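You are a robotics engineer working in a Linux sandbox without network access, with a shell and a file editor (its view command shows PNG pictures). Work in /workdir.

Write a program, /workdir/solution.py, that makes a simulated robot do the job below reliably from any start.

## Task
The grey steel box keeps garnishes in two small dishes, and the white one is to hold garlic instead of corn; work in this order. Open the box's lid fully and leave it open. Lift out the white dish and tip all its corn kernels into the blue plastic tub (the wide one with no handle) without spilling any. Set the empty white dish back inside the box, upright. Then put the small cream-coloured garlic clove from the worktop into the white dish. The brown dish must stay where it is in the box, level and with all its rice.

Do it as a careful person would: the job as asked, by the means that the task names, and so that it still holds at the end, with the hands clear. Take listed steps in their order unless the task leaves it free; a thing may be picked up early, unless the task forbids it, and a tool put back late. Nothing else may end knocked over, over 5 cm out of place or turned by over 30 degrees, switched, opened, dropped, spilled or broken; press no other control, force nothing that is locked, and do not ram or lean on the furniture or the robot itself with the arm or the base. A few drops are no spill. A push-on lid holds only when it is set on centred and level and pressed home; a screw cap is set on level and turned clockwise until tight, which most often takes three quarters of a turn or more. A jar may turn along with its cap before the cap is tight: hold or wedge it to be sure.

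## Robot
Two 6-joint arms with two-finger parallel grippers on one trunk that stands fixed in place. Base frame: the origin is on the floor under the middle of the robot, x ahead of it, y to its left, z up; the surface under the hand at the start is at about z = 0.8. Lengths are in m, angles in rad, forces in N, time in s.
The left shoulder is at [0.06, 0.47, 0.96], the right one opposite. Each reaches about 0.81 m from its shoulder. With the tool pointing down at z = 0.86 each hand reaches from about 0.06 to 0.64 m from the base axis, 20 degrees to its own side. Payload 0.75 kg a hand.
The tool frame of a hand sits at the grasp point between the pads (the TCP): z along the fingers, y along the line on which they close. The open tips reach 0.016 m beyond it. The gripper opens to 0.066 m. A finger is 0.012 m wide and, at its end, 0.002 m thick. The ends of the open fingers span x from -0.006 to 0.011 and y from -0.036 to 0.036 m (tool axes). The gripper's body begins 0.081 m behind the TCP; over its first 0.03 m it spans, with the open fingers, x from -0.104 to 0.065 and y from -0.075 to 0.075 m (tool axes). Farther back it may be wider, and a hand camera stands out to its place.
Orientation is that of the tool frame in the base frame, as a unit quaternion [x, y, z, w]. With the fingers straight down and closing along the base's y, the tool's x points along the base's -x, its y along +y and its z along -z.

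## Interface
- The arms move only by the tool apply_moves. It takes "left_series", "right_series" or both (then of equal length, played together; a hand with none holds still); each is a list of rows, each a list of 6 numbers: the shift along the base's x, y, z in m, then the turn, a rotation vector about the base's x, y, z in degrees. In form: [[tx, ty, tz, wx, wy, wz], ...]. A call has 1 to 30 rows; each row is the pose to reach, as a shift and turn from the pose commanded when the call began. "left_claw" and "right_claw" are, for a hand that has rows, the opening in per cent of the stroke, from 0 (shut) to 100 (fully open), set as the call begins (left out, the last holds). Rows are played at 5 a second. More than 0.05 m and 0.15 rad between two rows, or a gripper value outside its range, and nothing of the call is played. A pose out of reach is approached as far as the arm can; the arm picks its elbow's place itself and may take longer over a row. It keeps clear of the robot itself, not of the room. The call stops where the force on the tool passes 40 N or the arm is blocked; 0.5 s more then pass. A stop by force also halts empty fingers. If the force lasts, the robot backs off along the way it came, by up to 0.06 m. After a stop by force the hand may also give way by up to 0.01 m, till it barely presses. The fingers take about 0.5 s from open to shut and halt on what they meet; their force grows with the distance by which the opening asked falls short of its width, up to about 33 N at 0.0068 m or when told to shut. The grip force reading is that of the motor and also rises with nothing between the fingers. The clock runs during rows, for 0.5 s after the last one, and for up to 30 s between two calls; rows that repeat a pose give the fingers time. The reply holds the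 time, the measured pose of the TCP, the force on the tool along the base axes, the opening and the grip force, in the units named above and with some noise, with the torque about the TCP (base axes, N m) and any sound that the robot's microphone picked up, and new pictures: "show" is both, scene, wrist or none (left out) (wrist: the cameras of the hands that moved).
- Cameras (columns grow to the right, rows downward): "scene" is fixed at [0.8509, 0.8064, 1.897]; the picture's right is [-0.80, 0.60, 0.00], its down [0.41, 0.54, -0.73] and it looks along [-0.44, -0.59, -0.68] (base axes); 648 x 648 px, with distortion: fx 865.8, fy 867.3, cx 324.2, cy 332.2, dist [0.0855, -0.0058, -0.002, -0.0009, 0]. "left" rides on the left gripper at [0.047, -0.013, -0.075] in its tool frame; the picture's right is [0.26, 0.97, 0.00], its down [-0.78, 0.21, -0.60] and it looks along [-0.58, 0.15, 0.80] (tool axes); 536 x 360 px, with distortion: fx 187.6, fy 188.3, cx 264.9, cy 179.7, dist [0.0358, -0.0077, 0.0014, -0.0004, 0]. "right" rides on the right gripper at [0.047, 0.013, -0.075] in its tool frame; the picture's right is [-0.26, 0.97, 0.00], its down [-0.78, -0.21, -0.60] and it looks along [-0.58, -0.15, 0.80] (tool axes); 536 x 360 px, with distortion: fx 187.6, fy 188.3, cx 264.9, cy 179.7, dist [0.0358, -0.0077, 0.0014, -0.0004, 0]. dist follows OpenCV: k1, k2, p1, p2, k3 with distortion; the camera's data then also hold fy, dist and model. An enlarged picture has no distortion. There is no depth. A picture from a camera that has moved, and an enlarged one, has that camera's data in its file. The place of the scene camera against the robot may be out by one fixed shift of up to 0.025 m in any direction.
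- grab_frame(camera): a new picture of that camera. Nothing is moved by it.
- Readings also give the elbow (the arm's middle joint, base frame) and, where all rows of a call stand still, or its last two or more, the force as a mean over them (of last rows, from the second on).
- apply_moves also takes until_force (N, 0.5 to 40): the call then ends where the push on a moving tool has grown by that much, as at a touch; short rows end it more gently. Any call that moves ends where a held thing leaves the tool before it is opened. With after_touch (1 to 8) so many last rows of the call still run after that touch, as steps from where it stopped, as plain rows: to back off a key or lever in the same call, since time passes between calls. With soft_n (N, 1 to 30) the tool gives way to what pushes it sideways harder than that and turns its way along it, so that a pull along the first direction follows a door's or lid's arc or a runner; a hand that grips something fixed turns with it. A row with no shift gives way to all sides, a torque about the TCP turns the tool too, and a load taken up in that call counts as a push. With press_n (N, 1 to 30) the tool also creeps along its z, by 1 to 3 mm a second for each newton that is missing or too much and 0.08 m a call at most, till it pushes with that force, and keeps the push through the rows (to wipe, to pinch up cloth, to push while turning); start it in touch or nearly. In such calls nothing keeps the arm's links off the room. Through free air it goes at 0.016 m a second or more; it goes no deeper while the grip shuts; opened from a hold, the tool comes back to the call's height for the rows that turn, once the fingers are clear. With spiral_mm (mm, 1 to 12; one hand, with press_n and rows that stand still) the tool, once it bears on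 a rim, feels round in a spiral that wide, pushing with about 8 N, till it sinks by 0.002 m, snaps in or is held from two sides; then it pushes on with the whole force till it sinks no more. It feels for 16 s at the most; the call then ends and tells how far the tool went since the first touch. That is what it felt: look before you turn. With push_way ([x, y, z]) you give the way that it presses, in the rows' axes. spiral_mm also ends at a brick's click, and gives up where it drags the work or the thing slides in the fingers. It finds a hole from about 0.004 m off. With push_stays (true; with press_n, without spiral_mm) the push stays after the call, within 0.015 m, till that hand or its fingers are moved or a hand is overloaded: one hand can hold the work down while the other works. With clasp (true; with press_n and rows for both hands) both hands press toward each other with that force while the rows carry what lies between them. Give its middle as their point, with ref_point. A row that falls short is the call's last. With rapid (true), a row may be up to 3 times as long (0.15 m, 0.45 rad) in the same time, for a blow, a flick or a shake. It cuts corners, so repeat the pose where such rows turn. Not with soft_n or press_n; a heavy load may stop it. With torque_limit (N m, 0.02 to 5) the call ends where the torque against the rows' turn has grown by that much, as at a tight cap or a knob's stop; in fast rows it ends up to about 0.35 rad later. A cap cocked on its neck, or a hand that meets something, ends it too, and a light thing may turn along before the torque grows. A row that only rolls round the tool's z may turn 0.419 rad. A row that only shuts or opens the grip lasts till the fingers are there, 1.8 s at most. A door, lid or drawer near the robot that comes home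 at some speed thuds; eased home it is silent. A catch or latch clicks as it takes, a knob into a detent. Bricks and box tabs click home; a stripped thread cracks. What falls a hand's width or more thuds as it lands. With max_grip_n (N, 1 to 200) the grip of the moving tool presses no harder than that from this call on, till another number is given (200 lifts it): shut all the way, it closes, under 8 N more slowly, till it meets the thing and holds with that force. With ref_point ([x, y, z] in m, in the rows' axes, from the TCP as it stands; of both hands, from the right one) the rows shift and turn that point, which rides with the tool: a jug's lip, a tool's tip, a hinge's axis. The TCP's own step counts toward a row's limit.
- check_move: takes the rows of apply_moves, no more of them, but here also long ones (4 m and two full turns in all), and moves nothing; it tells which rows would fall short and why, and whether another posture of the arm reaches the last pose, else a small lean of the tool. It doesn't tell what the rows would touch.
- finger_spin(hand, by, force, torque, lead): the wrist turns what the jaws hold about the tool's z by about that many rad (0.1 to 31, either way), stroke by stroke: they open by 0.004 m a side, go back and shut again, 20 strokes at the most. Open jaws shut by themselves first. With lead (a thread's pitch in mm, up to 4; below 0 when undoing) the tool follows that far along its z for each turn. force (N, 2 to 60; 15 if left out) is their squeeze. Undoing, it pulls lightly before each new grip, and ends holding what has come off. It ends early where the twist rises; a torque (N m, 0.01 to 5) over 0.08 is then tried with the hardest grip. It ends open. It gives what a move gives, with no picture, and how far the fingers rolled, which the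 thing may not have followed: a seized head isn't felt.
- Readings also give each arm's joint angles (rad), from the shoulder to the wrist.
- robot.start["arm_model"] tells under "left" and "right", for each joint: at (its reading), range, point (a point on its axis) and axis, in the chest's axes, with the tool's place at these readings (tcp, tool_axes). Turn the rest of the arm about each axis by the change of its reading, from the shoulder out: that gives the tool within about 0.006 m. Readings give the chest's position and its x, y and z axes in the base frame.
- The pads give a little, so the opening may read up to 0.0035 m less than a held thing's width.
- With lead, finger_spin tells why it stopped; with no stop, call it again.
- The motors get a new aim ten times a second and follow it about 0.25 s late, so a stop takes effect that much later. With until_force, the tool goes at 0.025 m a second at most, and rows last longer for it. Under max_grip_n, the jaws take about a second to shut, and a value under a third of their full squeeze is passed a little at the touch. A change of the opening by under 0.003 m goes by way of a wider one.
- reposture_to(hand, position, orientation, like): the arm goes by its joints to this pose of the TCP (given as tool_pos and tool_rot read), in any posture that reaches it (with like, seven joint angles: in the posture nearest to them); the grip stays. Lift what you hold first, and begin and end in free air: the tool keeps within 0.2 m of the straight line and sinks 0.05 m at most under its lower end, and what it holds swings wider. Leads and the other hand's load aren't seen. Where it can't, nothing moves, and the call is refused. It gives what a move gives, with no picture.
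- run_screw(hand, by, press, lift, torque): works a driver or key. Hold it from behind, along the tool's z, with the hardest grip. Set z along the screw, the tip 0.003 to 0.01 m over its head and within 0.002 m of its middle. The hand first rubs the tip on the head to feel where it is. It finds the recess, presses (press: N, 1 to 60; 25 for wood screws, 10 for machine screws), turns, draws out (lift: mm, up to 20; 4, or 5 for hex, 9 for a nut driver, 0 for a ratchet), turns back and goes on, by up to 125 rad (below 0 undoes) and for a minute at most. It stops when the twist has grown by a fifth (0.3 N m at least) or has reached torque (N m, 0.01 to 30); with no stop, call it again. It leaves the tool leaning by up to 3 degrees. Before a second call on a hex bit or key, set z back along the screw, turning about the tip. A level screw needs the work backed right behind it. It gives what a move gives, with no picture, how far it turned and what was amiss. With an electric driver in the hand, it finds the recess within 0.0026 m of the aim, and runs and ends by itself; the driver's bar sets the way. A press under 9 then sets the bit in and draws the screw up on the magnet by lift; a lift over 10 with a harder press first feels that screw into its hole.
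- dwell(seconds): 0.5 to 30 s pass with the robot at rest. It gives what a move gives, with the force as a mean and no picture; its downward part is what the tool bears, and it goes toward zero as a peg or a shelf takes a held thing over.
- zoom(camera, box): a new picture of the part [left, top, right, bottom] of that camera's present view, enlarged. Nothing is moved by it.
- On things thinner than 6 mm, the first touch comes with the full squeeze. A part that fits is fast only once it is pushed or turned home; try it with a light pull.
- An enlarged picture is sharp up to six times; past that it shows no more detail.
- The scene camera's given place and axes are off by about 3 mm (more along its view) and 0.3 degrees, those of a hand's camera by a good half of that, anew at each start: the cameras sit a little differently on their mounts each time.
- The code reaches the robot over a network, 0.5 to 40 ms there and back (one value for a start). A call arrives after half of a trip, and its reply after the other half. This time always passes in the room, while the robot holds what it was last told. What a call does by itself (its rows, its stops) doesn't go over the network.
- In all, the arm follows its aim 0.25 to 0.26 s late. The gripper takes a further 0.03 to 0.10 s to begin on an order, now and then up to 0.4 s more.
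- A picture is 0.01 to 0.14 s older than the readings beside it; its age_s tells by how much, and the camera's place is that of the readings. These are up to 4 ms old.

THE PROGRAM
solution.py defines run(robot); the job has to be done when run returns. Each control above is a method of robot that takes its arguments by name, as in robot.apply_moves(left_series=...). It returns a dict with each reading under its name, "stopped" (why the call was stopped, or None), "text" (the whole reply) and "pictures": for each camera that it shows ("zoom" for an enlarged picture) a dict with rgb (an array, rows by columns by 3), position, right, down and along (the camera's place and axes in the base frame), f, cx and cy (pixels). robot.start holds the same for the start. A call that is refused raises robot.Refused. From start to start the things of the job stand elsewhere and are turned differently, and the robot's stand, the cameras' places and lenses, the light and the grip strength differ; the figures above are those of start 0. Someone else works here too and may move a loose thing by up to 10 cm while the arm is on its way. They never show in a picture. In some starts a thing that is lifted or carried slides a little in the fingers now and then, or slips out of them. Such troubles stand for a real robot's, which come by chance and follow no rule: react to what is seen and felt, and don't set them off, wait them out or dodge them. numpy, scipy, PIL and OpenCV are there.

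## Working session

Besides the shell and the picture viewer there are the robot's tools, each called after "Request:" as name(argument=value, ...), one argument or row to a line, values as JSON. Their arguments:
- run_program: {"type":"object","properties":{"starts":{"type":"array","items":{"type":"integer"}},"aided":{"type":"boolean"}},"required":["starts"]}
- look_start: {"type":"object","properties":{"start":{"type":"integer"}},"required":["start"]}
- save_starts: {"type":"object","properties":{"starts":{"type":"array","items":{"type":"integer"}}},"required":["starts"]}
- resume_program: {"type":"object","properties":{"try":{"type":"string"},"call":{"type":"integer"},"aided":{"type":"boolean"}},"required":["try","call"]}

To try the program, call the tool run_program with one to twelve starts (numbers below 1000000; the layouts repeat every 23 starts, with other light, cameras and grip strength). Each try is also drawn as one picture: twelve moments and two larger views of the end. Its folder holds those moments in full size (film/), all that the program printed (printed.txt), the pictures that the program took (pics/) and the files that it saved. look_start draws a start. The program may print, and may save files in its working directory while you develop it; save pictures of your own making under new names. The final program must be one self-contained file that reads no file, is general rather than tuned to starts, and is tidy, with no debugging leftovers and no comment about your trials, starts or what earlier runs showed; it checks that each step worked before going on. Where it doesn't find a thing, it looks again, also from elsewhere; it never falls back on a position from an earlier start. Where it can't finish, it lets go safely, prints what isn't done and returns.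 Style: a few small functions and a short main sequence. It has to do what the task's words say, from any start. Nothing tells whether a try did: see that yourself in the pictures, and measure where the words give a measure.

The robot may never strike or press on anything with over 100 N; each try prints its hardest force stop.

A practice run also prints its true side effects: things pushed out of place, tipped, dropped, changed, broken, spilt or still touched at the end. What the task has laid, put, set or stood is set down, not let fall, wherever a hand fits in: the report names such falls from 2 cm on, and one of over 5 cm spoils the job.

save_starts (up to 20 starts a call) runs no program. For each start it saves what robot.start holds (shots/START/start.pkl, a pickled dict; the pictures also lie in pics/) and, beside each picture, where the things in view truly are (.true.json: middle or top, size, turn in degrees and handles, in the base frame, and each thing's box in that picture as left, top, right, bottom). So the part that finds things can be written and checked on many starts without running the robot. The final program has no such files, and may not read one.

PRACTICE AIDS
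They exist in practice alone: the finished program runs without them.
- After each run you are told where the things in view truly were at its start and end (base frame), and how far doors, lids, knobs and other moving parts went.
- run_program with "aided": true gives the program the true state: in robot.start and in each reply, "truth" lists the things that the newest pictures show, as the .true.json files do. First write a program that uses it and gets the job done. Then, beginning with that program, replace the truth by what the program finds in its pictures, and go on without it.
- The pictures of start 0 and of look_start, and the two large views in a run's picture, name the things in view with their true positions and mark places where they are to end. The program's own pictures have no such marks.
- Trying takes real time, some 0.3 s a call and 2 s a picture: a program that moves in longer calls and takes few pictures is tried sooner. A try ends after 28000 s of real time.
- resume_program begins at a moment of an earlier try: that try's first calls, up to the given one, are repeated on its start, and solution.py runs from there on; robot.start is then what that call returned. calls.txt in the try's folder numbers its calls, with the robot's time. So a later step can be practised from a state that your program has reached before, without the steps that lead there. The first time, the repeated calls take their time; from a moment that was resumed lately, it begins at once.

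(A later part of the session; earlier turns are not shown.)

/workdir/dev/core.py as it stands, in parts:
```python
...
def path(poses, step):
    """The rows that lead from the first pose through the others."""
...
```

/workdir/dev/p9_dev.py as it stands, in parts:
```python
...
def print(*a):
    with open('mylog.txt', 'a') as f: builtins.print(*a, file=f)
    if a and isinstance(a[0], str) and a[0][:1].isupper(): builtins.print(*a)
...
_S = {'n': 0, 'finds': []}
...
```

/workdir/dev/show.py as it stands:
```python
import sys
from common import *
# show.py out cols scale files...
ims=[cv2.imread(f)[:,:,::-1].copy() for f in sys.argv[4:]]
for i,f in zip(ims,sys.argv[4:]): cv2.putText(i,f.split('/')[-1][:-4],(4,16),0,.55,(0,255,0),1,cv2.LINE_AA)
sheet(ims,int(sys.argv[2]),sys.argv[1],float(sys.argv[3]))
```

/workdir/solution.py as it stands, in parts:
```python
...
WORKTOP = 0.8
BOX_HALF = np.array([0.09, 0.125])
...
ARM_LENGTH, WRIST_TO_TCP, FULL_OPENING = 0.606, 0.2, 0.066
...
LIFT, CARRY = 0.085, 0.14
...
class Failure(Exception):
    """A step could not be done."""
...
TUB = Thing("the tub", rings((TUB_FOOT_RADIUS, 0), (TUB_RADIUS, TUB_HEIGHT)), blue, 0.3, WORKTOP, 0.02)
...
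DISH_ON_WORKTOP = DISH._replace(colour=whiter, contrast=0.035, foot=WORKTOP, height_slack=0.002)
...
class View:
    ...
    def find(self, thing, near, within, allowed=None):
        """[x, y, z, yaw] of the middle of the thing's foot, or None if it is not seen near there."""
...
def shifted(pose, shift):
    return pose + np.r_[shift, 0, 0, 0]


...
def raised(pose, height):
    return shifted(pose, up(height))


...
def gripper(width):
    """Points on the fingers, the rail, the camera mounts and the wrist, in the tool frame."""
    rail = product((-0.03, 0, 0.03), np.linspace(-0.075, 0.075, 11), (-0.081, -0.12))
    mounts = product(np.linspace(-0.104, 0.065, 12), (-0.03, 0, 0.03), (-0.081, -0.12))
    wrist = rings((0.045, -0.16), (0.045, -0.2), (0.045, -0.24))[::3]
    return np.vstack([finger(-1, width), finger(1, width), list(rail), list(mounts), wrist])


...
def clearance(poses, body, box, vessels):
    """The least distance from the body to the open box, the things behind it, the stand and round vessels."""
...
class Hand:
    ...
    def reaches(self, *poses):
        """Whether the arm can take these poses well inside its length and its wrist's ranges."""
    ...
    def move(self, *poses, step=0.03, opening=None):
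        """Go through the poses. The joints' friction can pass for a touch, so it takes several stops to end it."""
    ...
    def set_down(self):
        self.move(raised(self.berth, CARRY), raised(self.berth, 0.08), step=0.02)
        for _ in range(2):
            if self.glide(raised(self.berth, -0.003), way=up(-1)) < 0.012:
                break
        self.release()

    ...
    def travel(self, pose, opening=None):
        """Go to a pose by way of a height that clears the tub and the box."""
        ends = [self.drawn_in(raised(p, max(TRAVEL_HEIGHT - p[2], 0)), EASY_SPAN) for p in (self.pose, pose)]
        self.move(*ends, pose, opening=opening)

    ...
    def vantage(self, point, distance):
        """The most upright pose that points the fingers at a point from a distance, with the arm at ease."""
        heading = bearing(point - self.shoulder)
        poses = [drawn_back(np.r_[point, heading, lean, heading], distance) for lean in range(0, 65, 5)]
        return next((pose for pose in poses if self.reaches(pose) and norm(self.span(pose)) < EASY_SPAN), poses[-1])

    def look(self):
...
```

```bash
cd /workdir/dev; P=../runs/039_start219/pics; python show.py /tmp/a.png 3 0.9 $P/066_left.png $P/086_left.png $P/089_left.png $P/091_left.png $P/093_left.png $P/099_left.png $P/105_left.png $P/116_left.png $P/122_left.png; cat $P/066_left.json; ls; sed -n 1,80p lib1.py; cat p9_dev.py
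```

```text
{"position": [0.3737, -0.0181, 0.9211], "right": [0.9763, 0.0181, 0.2159], "down": [-0.1752, -0.5202, 0.8359], "along": [0.1274, -0.8538, -0.5047], "f": 187.6, "cx": 264.9, "cy": 179.7, "fy": 188.3, "dist": [0.0358, -0.0077, 0.0014, -0.0004, 0], "model": "radial", "age_s": 0.035}c2.py
c3.py
c4.py
c5.py
col.py
common.py
core.py
core_015.py
core_016.py
core_029.py
core_035.py
core_037.py
core_038.py
e1.py
e2.py
e3.py
e38.py
ed.py
errs.pkl
fit0.py
g1.py
g2.py
g3.py
g4.py
h1.py
j1.py
j2.py
k2.py
k3.py
k4.py
k5.py
k6.py
k7.py
k8.py
k9.py
kin.py
lg.sh
lib0.py
lib1.py
masks.pkl
mk.sh
p1_see.py
p2_hand.py
p3_job.py
p9_dev.py
res.sh
show.py
slip.py
sum.py
t1.py
t10.py
t11.py
t12.py
t13.py
t2.py
t3.py
t4.py
t5.py
t6.py
t7.py
t8.py
t9.py
tr.py
v1.py
from common import *
import os
exec(open('/workdir/dev/core.py').read())
np.set_printoptions(precision=3,suppress=True,linewidth=200)
class Run:
    """Rebuilds the views of a logged run."""
    def __init__(s,d):
        s.d=d if d[0]=='/' else '/workdir/runs/'+d
        s.L=pickle.load(open(s.d+'/log.pkl','rb'));s.F=pickle.load(open(s.d+'/finds.pkl','rb'))
        s.files={}
        for side in('left','right'):
            fs=sorted(glob.glob(f'{s.d}/pics/*_{side}.png'))
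            ns=[i for i,(n,k,r) in enumerate(s.L) if side in r['pictures']]
            s.files.update({(n,side):f for n,f in zip(ns,fs)})
    def view(s,f,white=None):
        p=loadpic(s.files[f['n'],f['side']]);v=View(p,f['tcp'],[])
        v.free=np.unpackbits(f['free']).reshape(360,536)>0;v.rgb=p['rgb']
        if white is not None: v.tone-=white
        return v
    def white(s,side):
        return s.view([f for f in s.F if f['side']==side][0]).worktop_tone()
    def truth(s,n,name):
        return [t for t in s.L[n][2].get('truth',[]) if t['name']==name and 'centre' in t]
def runs(pat): return [Run(d) for d in sorted(glob.glob('/workdir/runs/'+pat),key=lambda d:int(d.split('start')[1]))]


# ================= dev wrapper
import pickle, builtins, traceback
np.set_printoptions(precision=4, suppress=True, linewidth=200)
def print(*a):
    with open('mylog.txt', 'a') as f: builtins.print(*a, file=f)
    if a and isinstance(a[0], str) and a[0][:1].isupper(): builtins.print(*a)
class Rec:
    def __init__(s, robot):
        s.r = robot; s.log = [('start', {}, robot.start)]; s.start = robot.start; s.Refused = robot.Refused
    def __getattr__(s, n):
        def f(**k):
            rep = getattr(s.r, n)(**k); s.log.append((n, k, rep)); _S['n'] = len(s.log)-1; _S['rep'] = rep; return rep
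        return f
    def save(s):
        out = []
        for n, k, rep in s.log:
            rep = dict(rep); rep['pictures'] = {c: {a: b for a, b in p.items() if a != 'rgb'} for c, p in (rep.get('pictures') or {}).items()}
            out.append((n, k, rep))
        pickle.dump(out, open('log.pkl', 'wb')); pickle.dump(_S['finds'], open('finds.pkl', 'wb'))
_S = {'n': 0, 'finds': []}
_run, _move, _find, _look = run, Hand.move, View.find, Hand.look
def _m(s, *p, **k):
    try: return _move(s, *p, **k)
    finally:
        r = _S['rep']
        print(_S['n'], s.side[0], 't%.0f' % r['t'], 'to', np.round(p[-1][:3], 4), np.round(p[-1][3:]), 'err', ((s.position-p[-1][:3])*1000).round(1), 'F', np.round(r[s.side+'_ft_force']), 'w', s.width, r['stopped'] or '', 'REACH '+r['text'].split('out of reach')[1][:150] if 'out of reach' in r['text'] else '')
def _l(s):
    v = _look(s); v.n = _S['n']; v.white = s.white; v.side = s.side; v.truth = _S['rep'].get('truth'); v.last = None
    v.im = (np.exp(v.tone+s.white)-4).clip(0, 255).astype(np.uint8); v.im[~v.free] //= 2
    cv2.imwrite('v%03d.jpg' % v.n, v.im[:240, :, ::-1]); return v
def _f(v, thing, near, within, *a, **k):
    v.last = None; r = _find(v, thing, near, within, *a, **k)
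    if v.last: cv2.polylines(v.im, [cv2.convexHull(np.int32(np.clip(v.pixels(v.last[2]), -3000, 3000)*16))], True, (0, 255, 0) if r is not None else (255, 0, 0), 1, cv2.LINE_AA, 4)
    cv2.imwrite('v%03d.jpg' % v.n, v.im[:240, :, ::-1])
    nm = {'the box': 'cash box', 'the tub': 'plastic tub', 'the garlic': 'garlic clove'}.get(thing.name, 'dip dish')
    T = [np.r_[t['centre'][:2], t['foot_top_z'][0]] for t in (v.truth or []) if t['name'] == nm and 'centre' in t]
    e = None if r is None or not T else (min((r[:3]-t for t in T), key=norm)*1000).round(1)
    print('  see', v.n, v.side[0], thing.name, r, 'vs truth', e, v.last and np.round([v.last[0], *(v.last[1] or (0,0))], 2).tolist())
    _S['finds'].append(dict(n=v.n, thing=thing.name, near=near, within=within, r=r, white=v.white, free=np.packbits(v.free), tcp=v.tcp, side=v.side))
    return r
_fit, _con = View.fit, View.contrast
def _ft(v, *a):
    r = _fit(v, *a); v.pts = r[1]; return r
def _c(v, total, points):
    m = _con(v, total, points)
    if points is getattr(v, 'pts', None): v.last = (0, m, points)
    return m
View.fit, View.contrast = _ft, _c
_best, _ya = best_of, View.yellow_area
def best_of(options, what):
    if options: m = max(options, key=lambda o: o[0]); print('best', what, round(m[0]*1000, 1), [m[1][0].side]+[np.round(x, 3) for x in m[1][1:]] if isinstance(m[1], tuple) else np.round(m[1], 3))
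    return _best(options, what)
def _y(v, d, m):
    a = _ya(v, d, m); print('yellow', round(a*1e6)); return a
View.yellow_area = _y
_glide, _grip, _play = Hand.glide, Hand.grip, Hand.play
def _p(s, rows, **k):
    p0 = s.pose[:3]-s.position
    r = _play(s, rows, **k); _S.setdefault('steps', []).append(((s.position-rows[-1][:3]+p0)*1000).round().astype(int).tolist())
    if r[1]: print('Stop', _S['n'], r[1][:62]) if 0 else print('stop', _S['n'], r[1][:70])
    return r
def _g(s, pose, **k):
    _S['steps'] = []; r = _glide(s, pose, **k)
    print(_S['n'], s.side[0], 'glide', np.round(pose[:3], 4), 'err', ((s.position-pose[:3])*1000).round(1), 'w', s.width, str(_S['steps']).replace(' ', '').replace('],[', ' ')); return r
def _gr(s, o, **k):
    p = s.position; _grip(s, o, **k); print(_S['n'], s.side[0], 'grip', round(o, 3), 'w', s.width, 'moved', ((s.position-p)*1000).round(1))
Hand.glide, Hand.grip, Hand.play = _g, _gr, _p
np.set_printoptions(legacy="1.25")
Hand.move, View.find, Hand.look = _m, _f, _l
_RESUME = None
def run(robot):
    robot = Rec(robot)
    if _RESUME:
        global open_lid
        robot.start = dict(robot.start, arm_model={s: {'point': [0, [.06, y, 0]]} for s, y in (('left', .47), ('right', -.47))})
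        robot.start['chest position'] = [0, 0, .96]
        _S['rep'] = robot.start
        def open_lid(left, right, job):
            job.box = np.array([0, -1, 0, _RESUME[3]]); note_home(job, np.array(_RESUME))
        _init = Hand.__init__
        def init(s, robot, side):
            _init(s, robot, side); h, p, r = s.rotation.as_euler('ZYZ', degrees=True)
            if side == 'left' and p < 175 and abs(r-40) > 90: h, p, r = h+180, 360-p, (r+360) % 360-180
            h -= 360*np.round((h-r+60)/360); s.pose = np.r_[s.position, h, 180-p, r]
        Hand.__init__ = init
        if len(_RESUME) > 4:
            h = Hand(robot, 'left'); h.move(h.pose + _RESUME[4]); del _RESUME[4:]
            robot.start = dict(robot.start, **{k: v for k, v in _S['rep'].items() if k.startswith('left')})
    try: _run(robot)
    except Exception: builtins.print(traceback.format_exc()[-700:])
    finally: robot.save()
```

View /tmp/a.png

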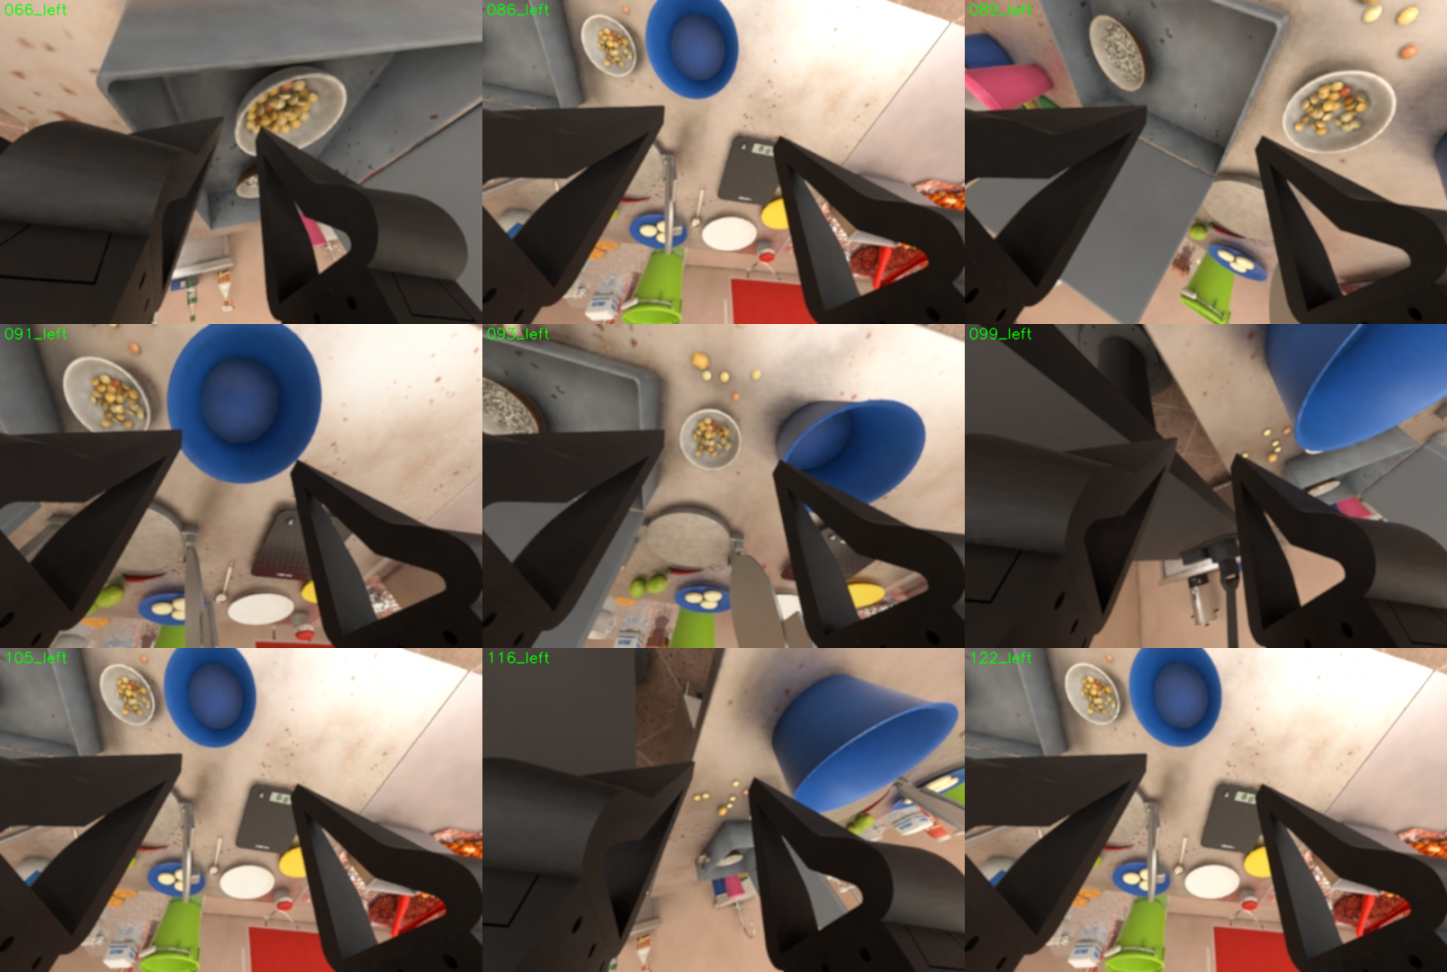

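```bash
cd /workdir/dev; for s in 212 213 216 223; do echo $s; ls ../runs/039_start$s/pics/*.png | xargs -n1 basename | sed 's/.png//;s/_left/l/;s/_right/r/' | tr '\n' ' '; echo; done; cat common.py; cat res.sh; cat mk.sh; cat tr.py
```

```text
212
000l 000r 000_scene 005l 008l 012r 014r 039l 042l 044l 047l 048l 051l 060l 068l 081l 107l 108l 111l 112l 114l 115l 118l 121l 125l 126l 129l 132l 136l 137l 140l 142l 145l 153l 161l 169l 174l 183l 198l 199l 
213
000l 000r 000_scene 005l 008l 012r 015r 040l 043l 045l 048l 049l 052l 062l 071l 083l 110l 111l 113l 114l 117l 118l 120l 123l 128r 130r 139r 145r 155r 162l 163l 165l 167l 172r 175r 184r 193r 201r 204r 213r 219r 227r 232r 241r 254r 255r 
216
000l 000r 000_scene 005l 008l 012r 014r 039l 042l 044l 047l 048l 051l 058l 065l 078l 105l 106l 109l 110l 112l 113l 115l 118l 123r 125r 134r 143r 151r 160l 161l 163l 165l 170r 173r 182r 189r 198r 205l 206l 208l 211l 215r 218r 225r 233r 242r 246r 256r 270r 271r 
223
000l 000r 000_scene 005l 008l 012r 014r 039l 041l 044l 046l 047l 050l 059l 065l 078l 104l 105l 108l 109l 111l 112l 114l 117l 122r 126r 134r 141r 148r 153r 164r 179r 180r 185l 186l 188l 191l 194r 198r 206r 212r 220r 223r 231r 238r 245r 250r 258r 274r 275r 
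import json,pickle,glob,numpy as np,cv2
from scipy.spatial.transform import Rotation as Rot
def truth(s):
    T={}
    for f in glob.glob(f'/workdir/shots/{s}/pics/*.true.json'):
        for t in json.load(open(f))['things']: T[t['name']]=t
    return T
def start(s): return pickle.load(open(f'/workdir/shots/{s}/start.pkl','rb'))
def loadpic(path):
    p=json.load(open(path.replace('.png','.json')))
    p['rgb']=cv2.imread(path)[:,:,::-1].copy()
    return p
def proj(p,X):
    X=np.atleast_2d(np.asarray(X,float))
    R=np.array([p['right'],p['down'],p['along']])
    c=(X-np.array(p['position']))@R.T
    K=np.array([[p['f'],0,p['cx']],[0,p.get('fy',p['f']),p['cy']],[0,0,1]])
    return cv2.projectPoints(c,np.zeros(3),np.zeros(3),K,np.array(p.get('dist',np.zeros(5)),float))[0][:,0]
def sheet(ims,cols,path,scale=1):
    h=max(i.shape[0] for i in ims);w=max(i.shape[1] for i in ims)
    rows=-(-len(ims)//cols)
    S=np.zeros((rows*h,cols*w,3),np.uint8)
    for k,i in enumerate(ims): S[k//cols*h:k//cols*h+i.shape[0],k%cols*w:k%cols*w+i.shape[1]]=i
    if scale!=1: S=cv2.resize(S,None,fx=scale,fy=scale,interpolation=cv2.INTER_AREA if scale<1 else cv2.INTER_CUBIC)
    cv2.imwrite(path,S[:,:,::-1])
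sh /workdir/dev/mk.sh; sed -i "s/^_RESUME = None/_RESUME = $1/" /workdir/solution.py
cd /workdir/dev; cat p1_see.py p2_hand.py p3_job.py > core.py; cat core.py p9_dev.py > ../solution.py; python -m pyflakes core.py 2>/dev/null
import sys,pickle,numpy as np,glob
# tr.py runglob name [name..]: calls at which a thing's true place changed (mm)
for d in sorted(glob.glob(f'/workdir/runs/{sys.argv[1]}'),key=lambda d:int(d.split('start')[1])):
  L=pickle.load(open(d+'/log.pkl','rb'))
  for name in sys.argv[2:]:
    last=None;o=[]
    for i,(n,k,r) in enumerate(L):
        T=[t for t in r.get('truth',[]) if t['name']==name]
        if not T: continue
        C=lambda t:t.get('centre') or t.get('top')
        if name=='dip dish': T=[t for t in T if 'white' in str(t)] or T
        t=max(T,key=lambda t:C(t)[1]);c=np.r_[C(t),t.get('tilt',0)/1000]
        if last is None or abs(c-last).max()>.0025: o.append(f"{i}:{(c*1000).round().astype(int).tolist()}");last=c
    print(d.split('/')[-1],name,' '.join(o).replace(', ',','))
```

View /workdir/runs/039_start212/film.png

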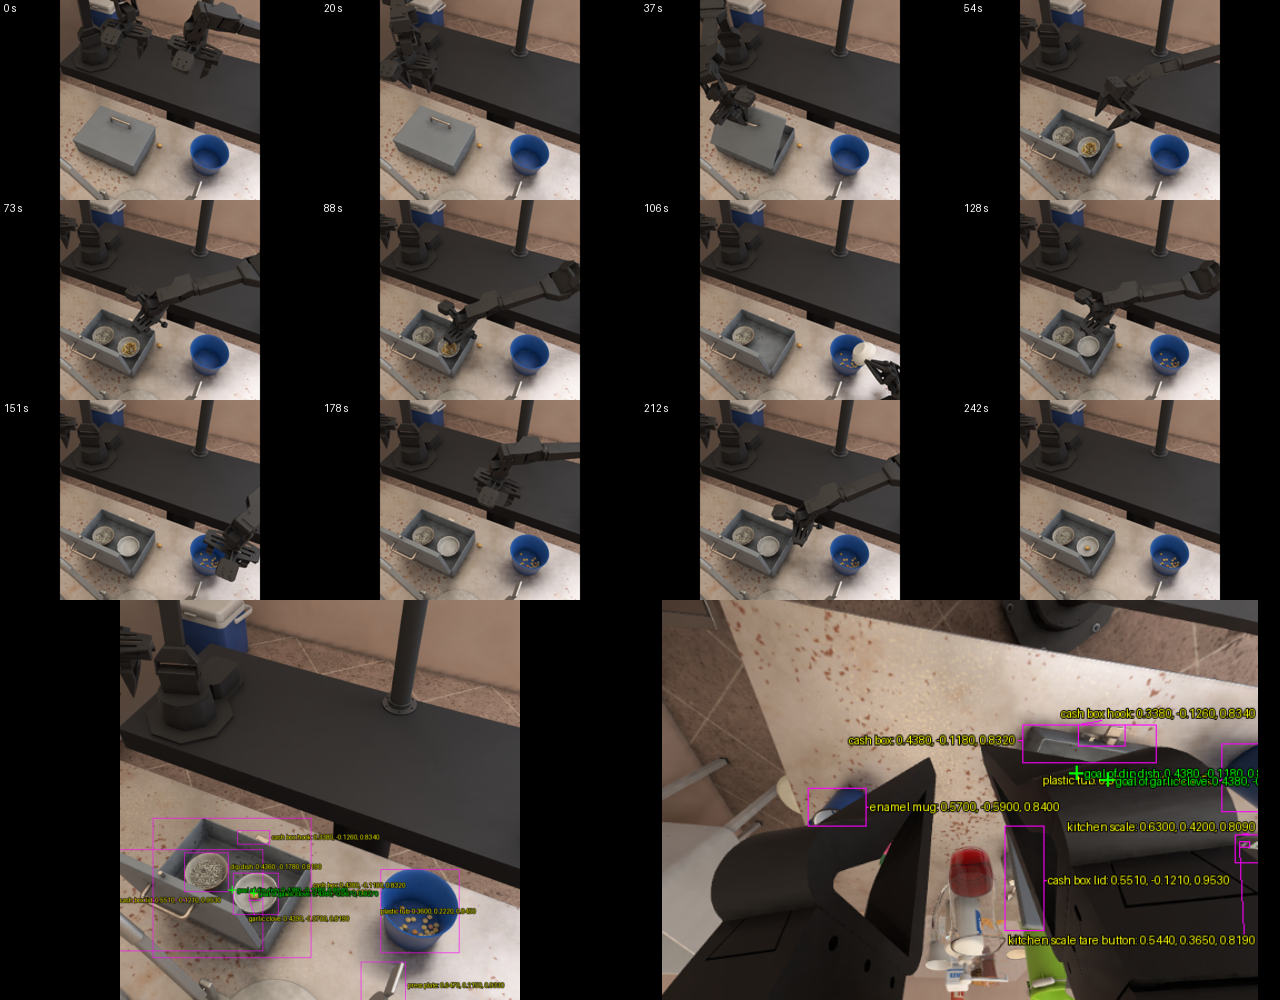

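```bash
cd /workdir/dev; P=../runs/039_start212/pics; python show.py /tmp/a.png 3 0.9 $P/118_left.png $P/121_left.png $P/129_left.png $P/132_left.png $P/140_left.png $P/142_left.png
```

```text
(no output)
```

View /tmp/a.png

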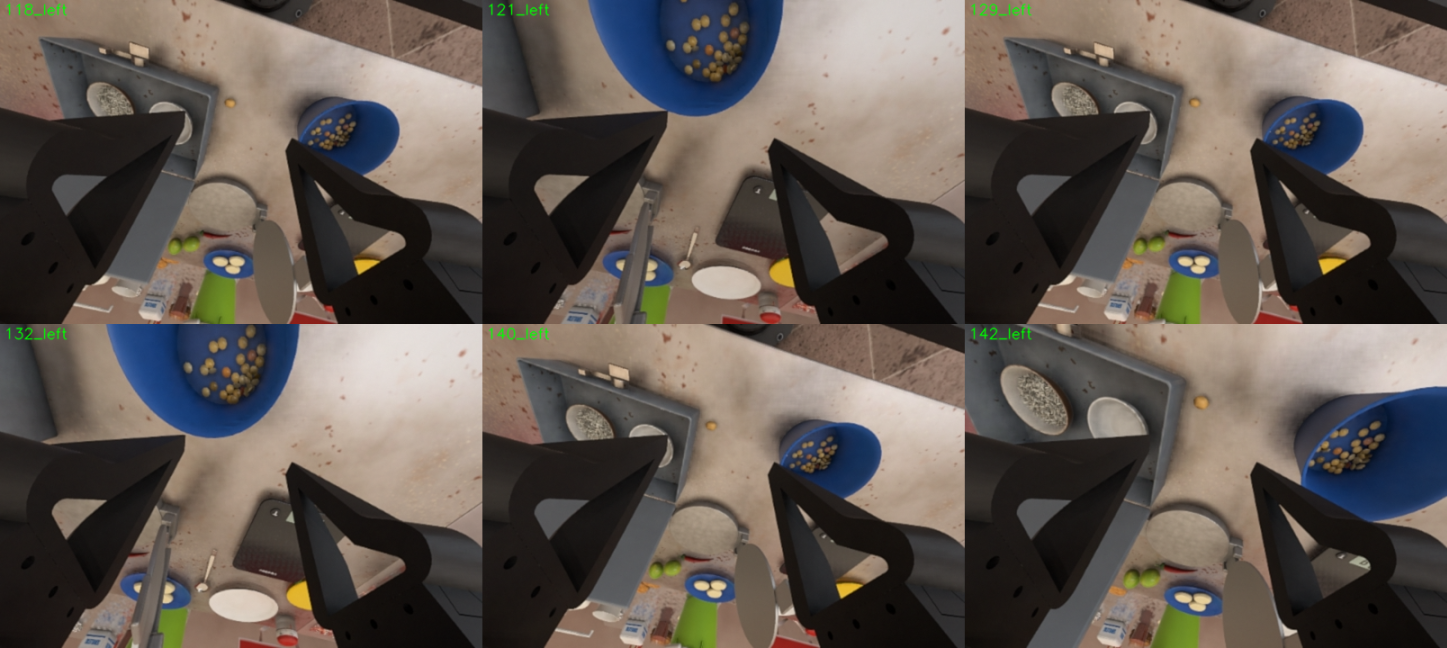

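```bash
cd /workdir/dev; P=../runs/039_start223/pics; Q=../runs/039_start213/pics; R=../runs/039_start216/pics; python show.py /tmp/a.png 4 0.7 $P/148_right.png $P/153_right.png $P/164_right.png $P/180_right.png $P/186_left.png $P/191_left.png $P/231_right.png $P/250_right.png $Q/145_right.png $Q/155_right.png $Q/167_left.png $Q/227_right.png $R/151_right.png $R/165_left.png $R/198_right.png $R/211_left.png
```

```text
(no output)
```

View /tmp/a.png

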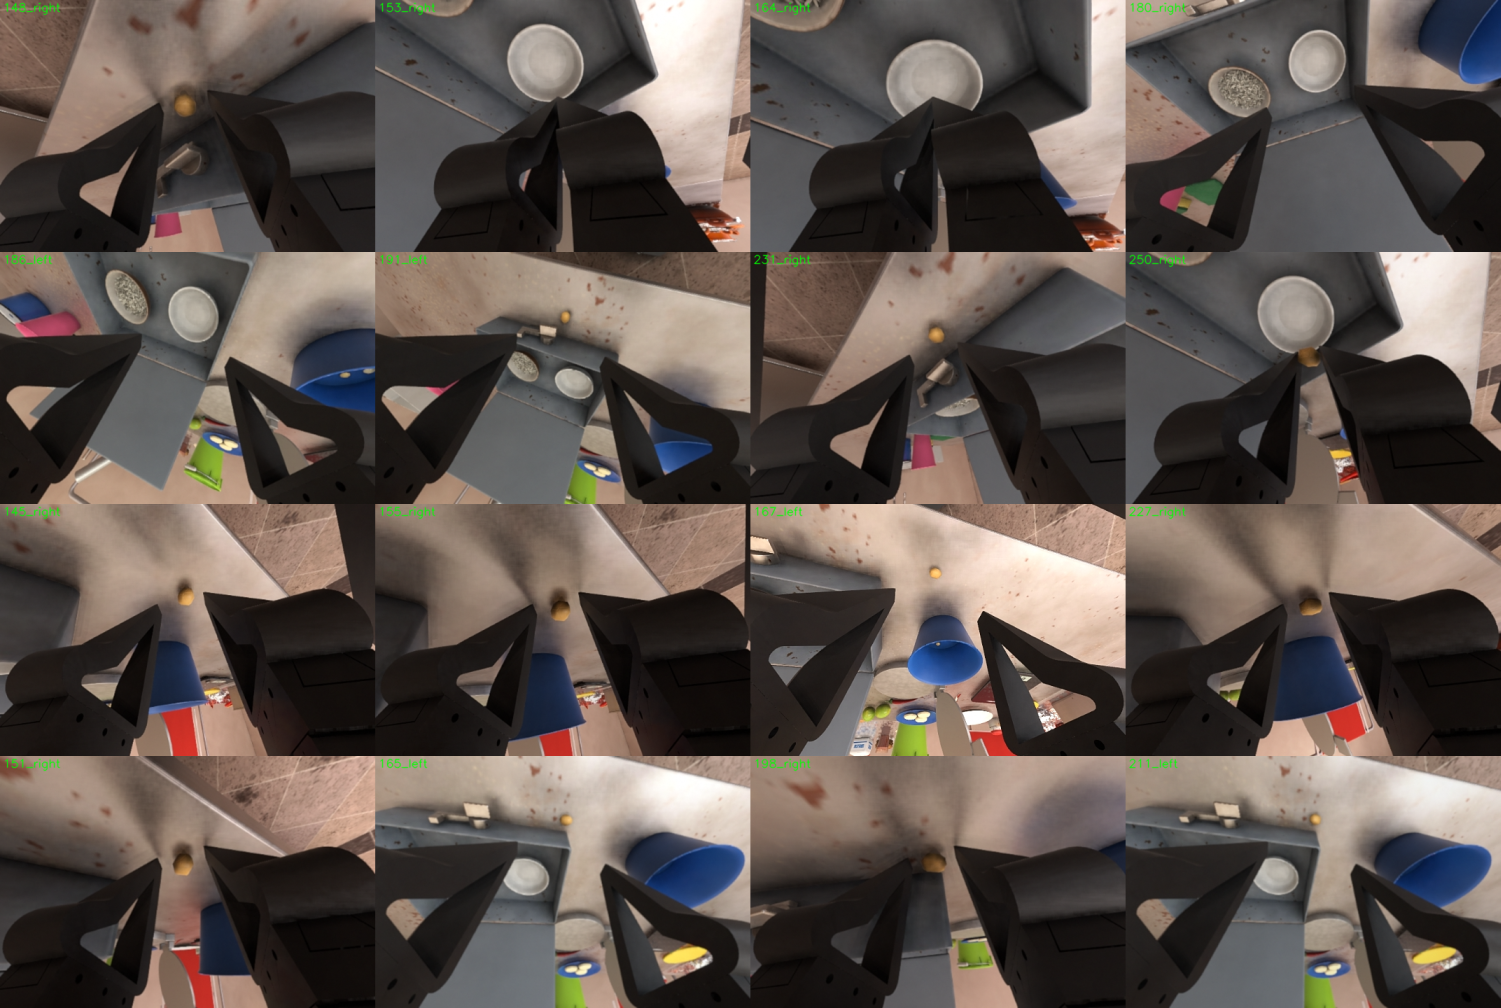

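```bash
cd /workdir/dev
cat > w1.py <<'E'
from lib1 import *
for d in sorted(glob.glob('/workdir/runs/*')):
    if not os.path.exists(d+'/finds.pkl'): continue
    L=pickle.load(open(d+'/log.pkl','rb'));F=pickle.load(open(d+'/finds.pkl','rb'))
    ns=[]
    for n in sorted({f['n'] for f in F}):
        T=[t for t in L[n][2].get('truth',[]) if t['name']=='dip dish' and 'centre' in t and abs(t['centre'][2]-.815)<.0015]
        if T: ns.append(n);c=T[0]['centre']
    if ns: print(d.split('/')[-1],ns,c)
E
python w1.py
```

```text
018_start103 [10, 12, 14, 16, 18, 20, 22, 24, 30, 35, 37, 39, 41, 43, 45, 47, 49, 55, 60, 62, 64, 66, 68, 70, 72, 74, 80] [0.383, 0.105, 0.815]
023_start103 [10, 12, 14, 16, 18, 20, 22, 24, 26, 28, 33, 35, 37, 39, 41, 43, 45, 47, 49, 51, 56, 58, 60, 62, 64, 66, 68, 70, 72, 74] [0.381, 0.098, 0.815]
024_start103 [10, 12, 14, 16, 19, 26, 28, 30, 32, 35, 42, 44, 46, 48, 51, 57, 59, 61, 63, 66] [0.383, 0.105, 0.815]
025_start103 [10, 12, 14, 16, 19, 26, 34, 49, 51, 53, 55, 58, 65, 72, 86, 88, 90, 92, 95, 103, 110, 124, 126, 128, 130, 133, 141, 147] [0.434, 0.094, 0.815]
026_start103 [10, 12, 14, 16, 19, 26, 33] [0.384, 0.107, 0.815]
```

```bash
cd /workdir/dev; cp ../solution.py final_038.py; cat > p8_practice.py <<'E'

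# practice: set the dish on the worktop instead of finishing the pour, then look round and stop
_pour = pour
class _End(Exception): pass
def pour(hand, pinch, job):
    if _S.get('placed'): return _pour(hand, pinch, job)
    _S['placed'] = 1
    rng = np.random.default_rng(int(job.tub[0]*1e5))
    if rng.random() < 0.4: _pour(hand, pinch, job); hand.move(raised(hand.berth, CARRY))
    body = np.vstack([gripper(0.02), hand.load])
    for _ in range(300):
        spot = np.array([rng.uniform(0.27, 0.48), rng.uniform(job.box[1], job.tub[1]+0.03), WORKTOP])
        pose = shifted(pinch, spot)
        if hand.reaches(pose, raised(pose, CARRY)) and clearance([pose, raised(pose, .05)], body, job.box, [(TUB, job.tub)]) > 0.008 and np.any(np.abs(spot[:2]-job.box[:2]) > BOX_HALF+.05): break
    print('Placed', spot)
    hand.berth = pose; hand.set_down()
    if _LOOK_ONLY:
        near = (job.home + job.tub) / 2 - [0.04, 0, 0, 0]
        for p, d in [(near[:2]+s, .15) for s in ((0, 0), (-0.06, 0), (0.07, 0), (-0.03, 0.12), (-0.03, -0.12))] + [(spot[:2], .15), (spot[:2], .08)]:
            hand.travel(hand.vantage(np.r_[p, .83], d), opening=FULL_OPENING); hand.look().find(DISH_ON_WORKTOP, spot, 0.024)
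        pickle.dump(job.__dict__, open('job.pkl', 'wb'))
        raise _End()
    raise Failure('practice')
E
sh mk.sh; (echo "_LOOK_ONLY = True"; cat p8_practice.py) >> ../solution.py; python -m pyflakes ../solution.py | head
```

```text
python3.13: No module named pyflakes
```

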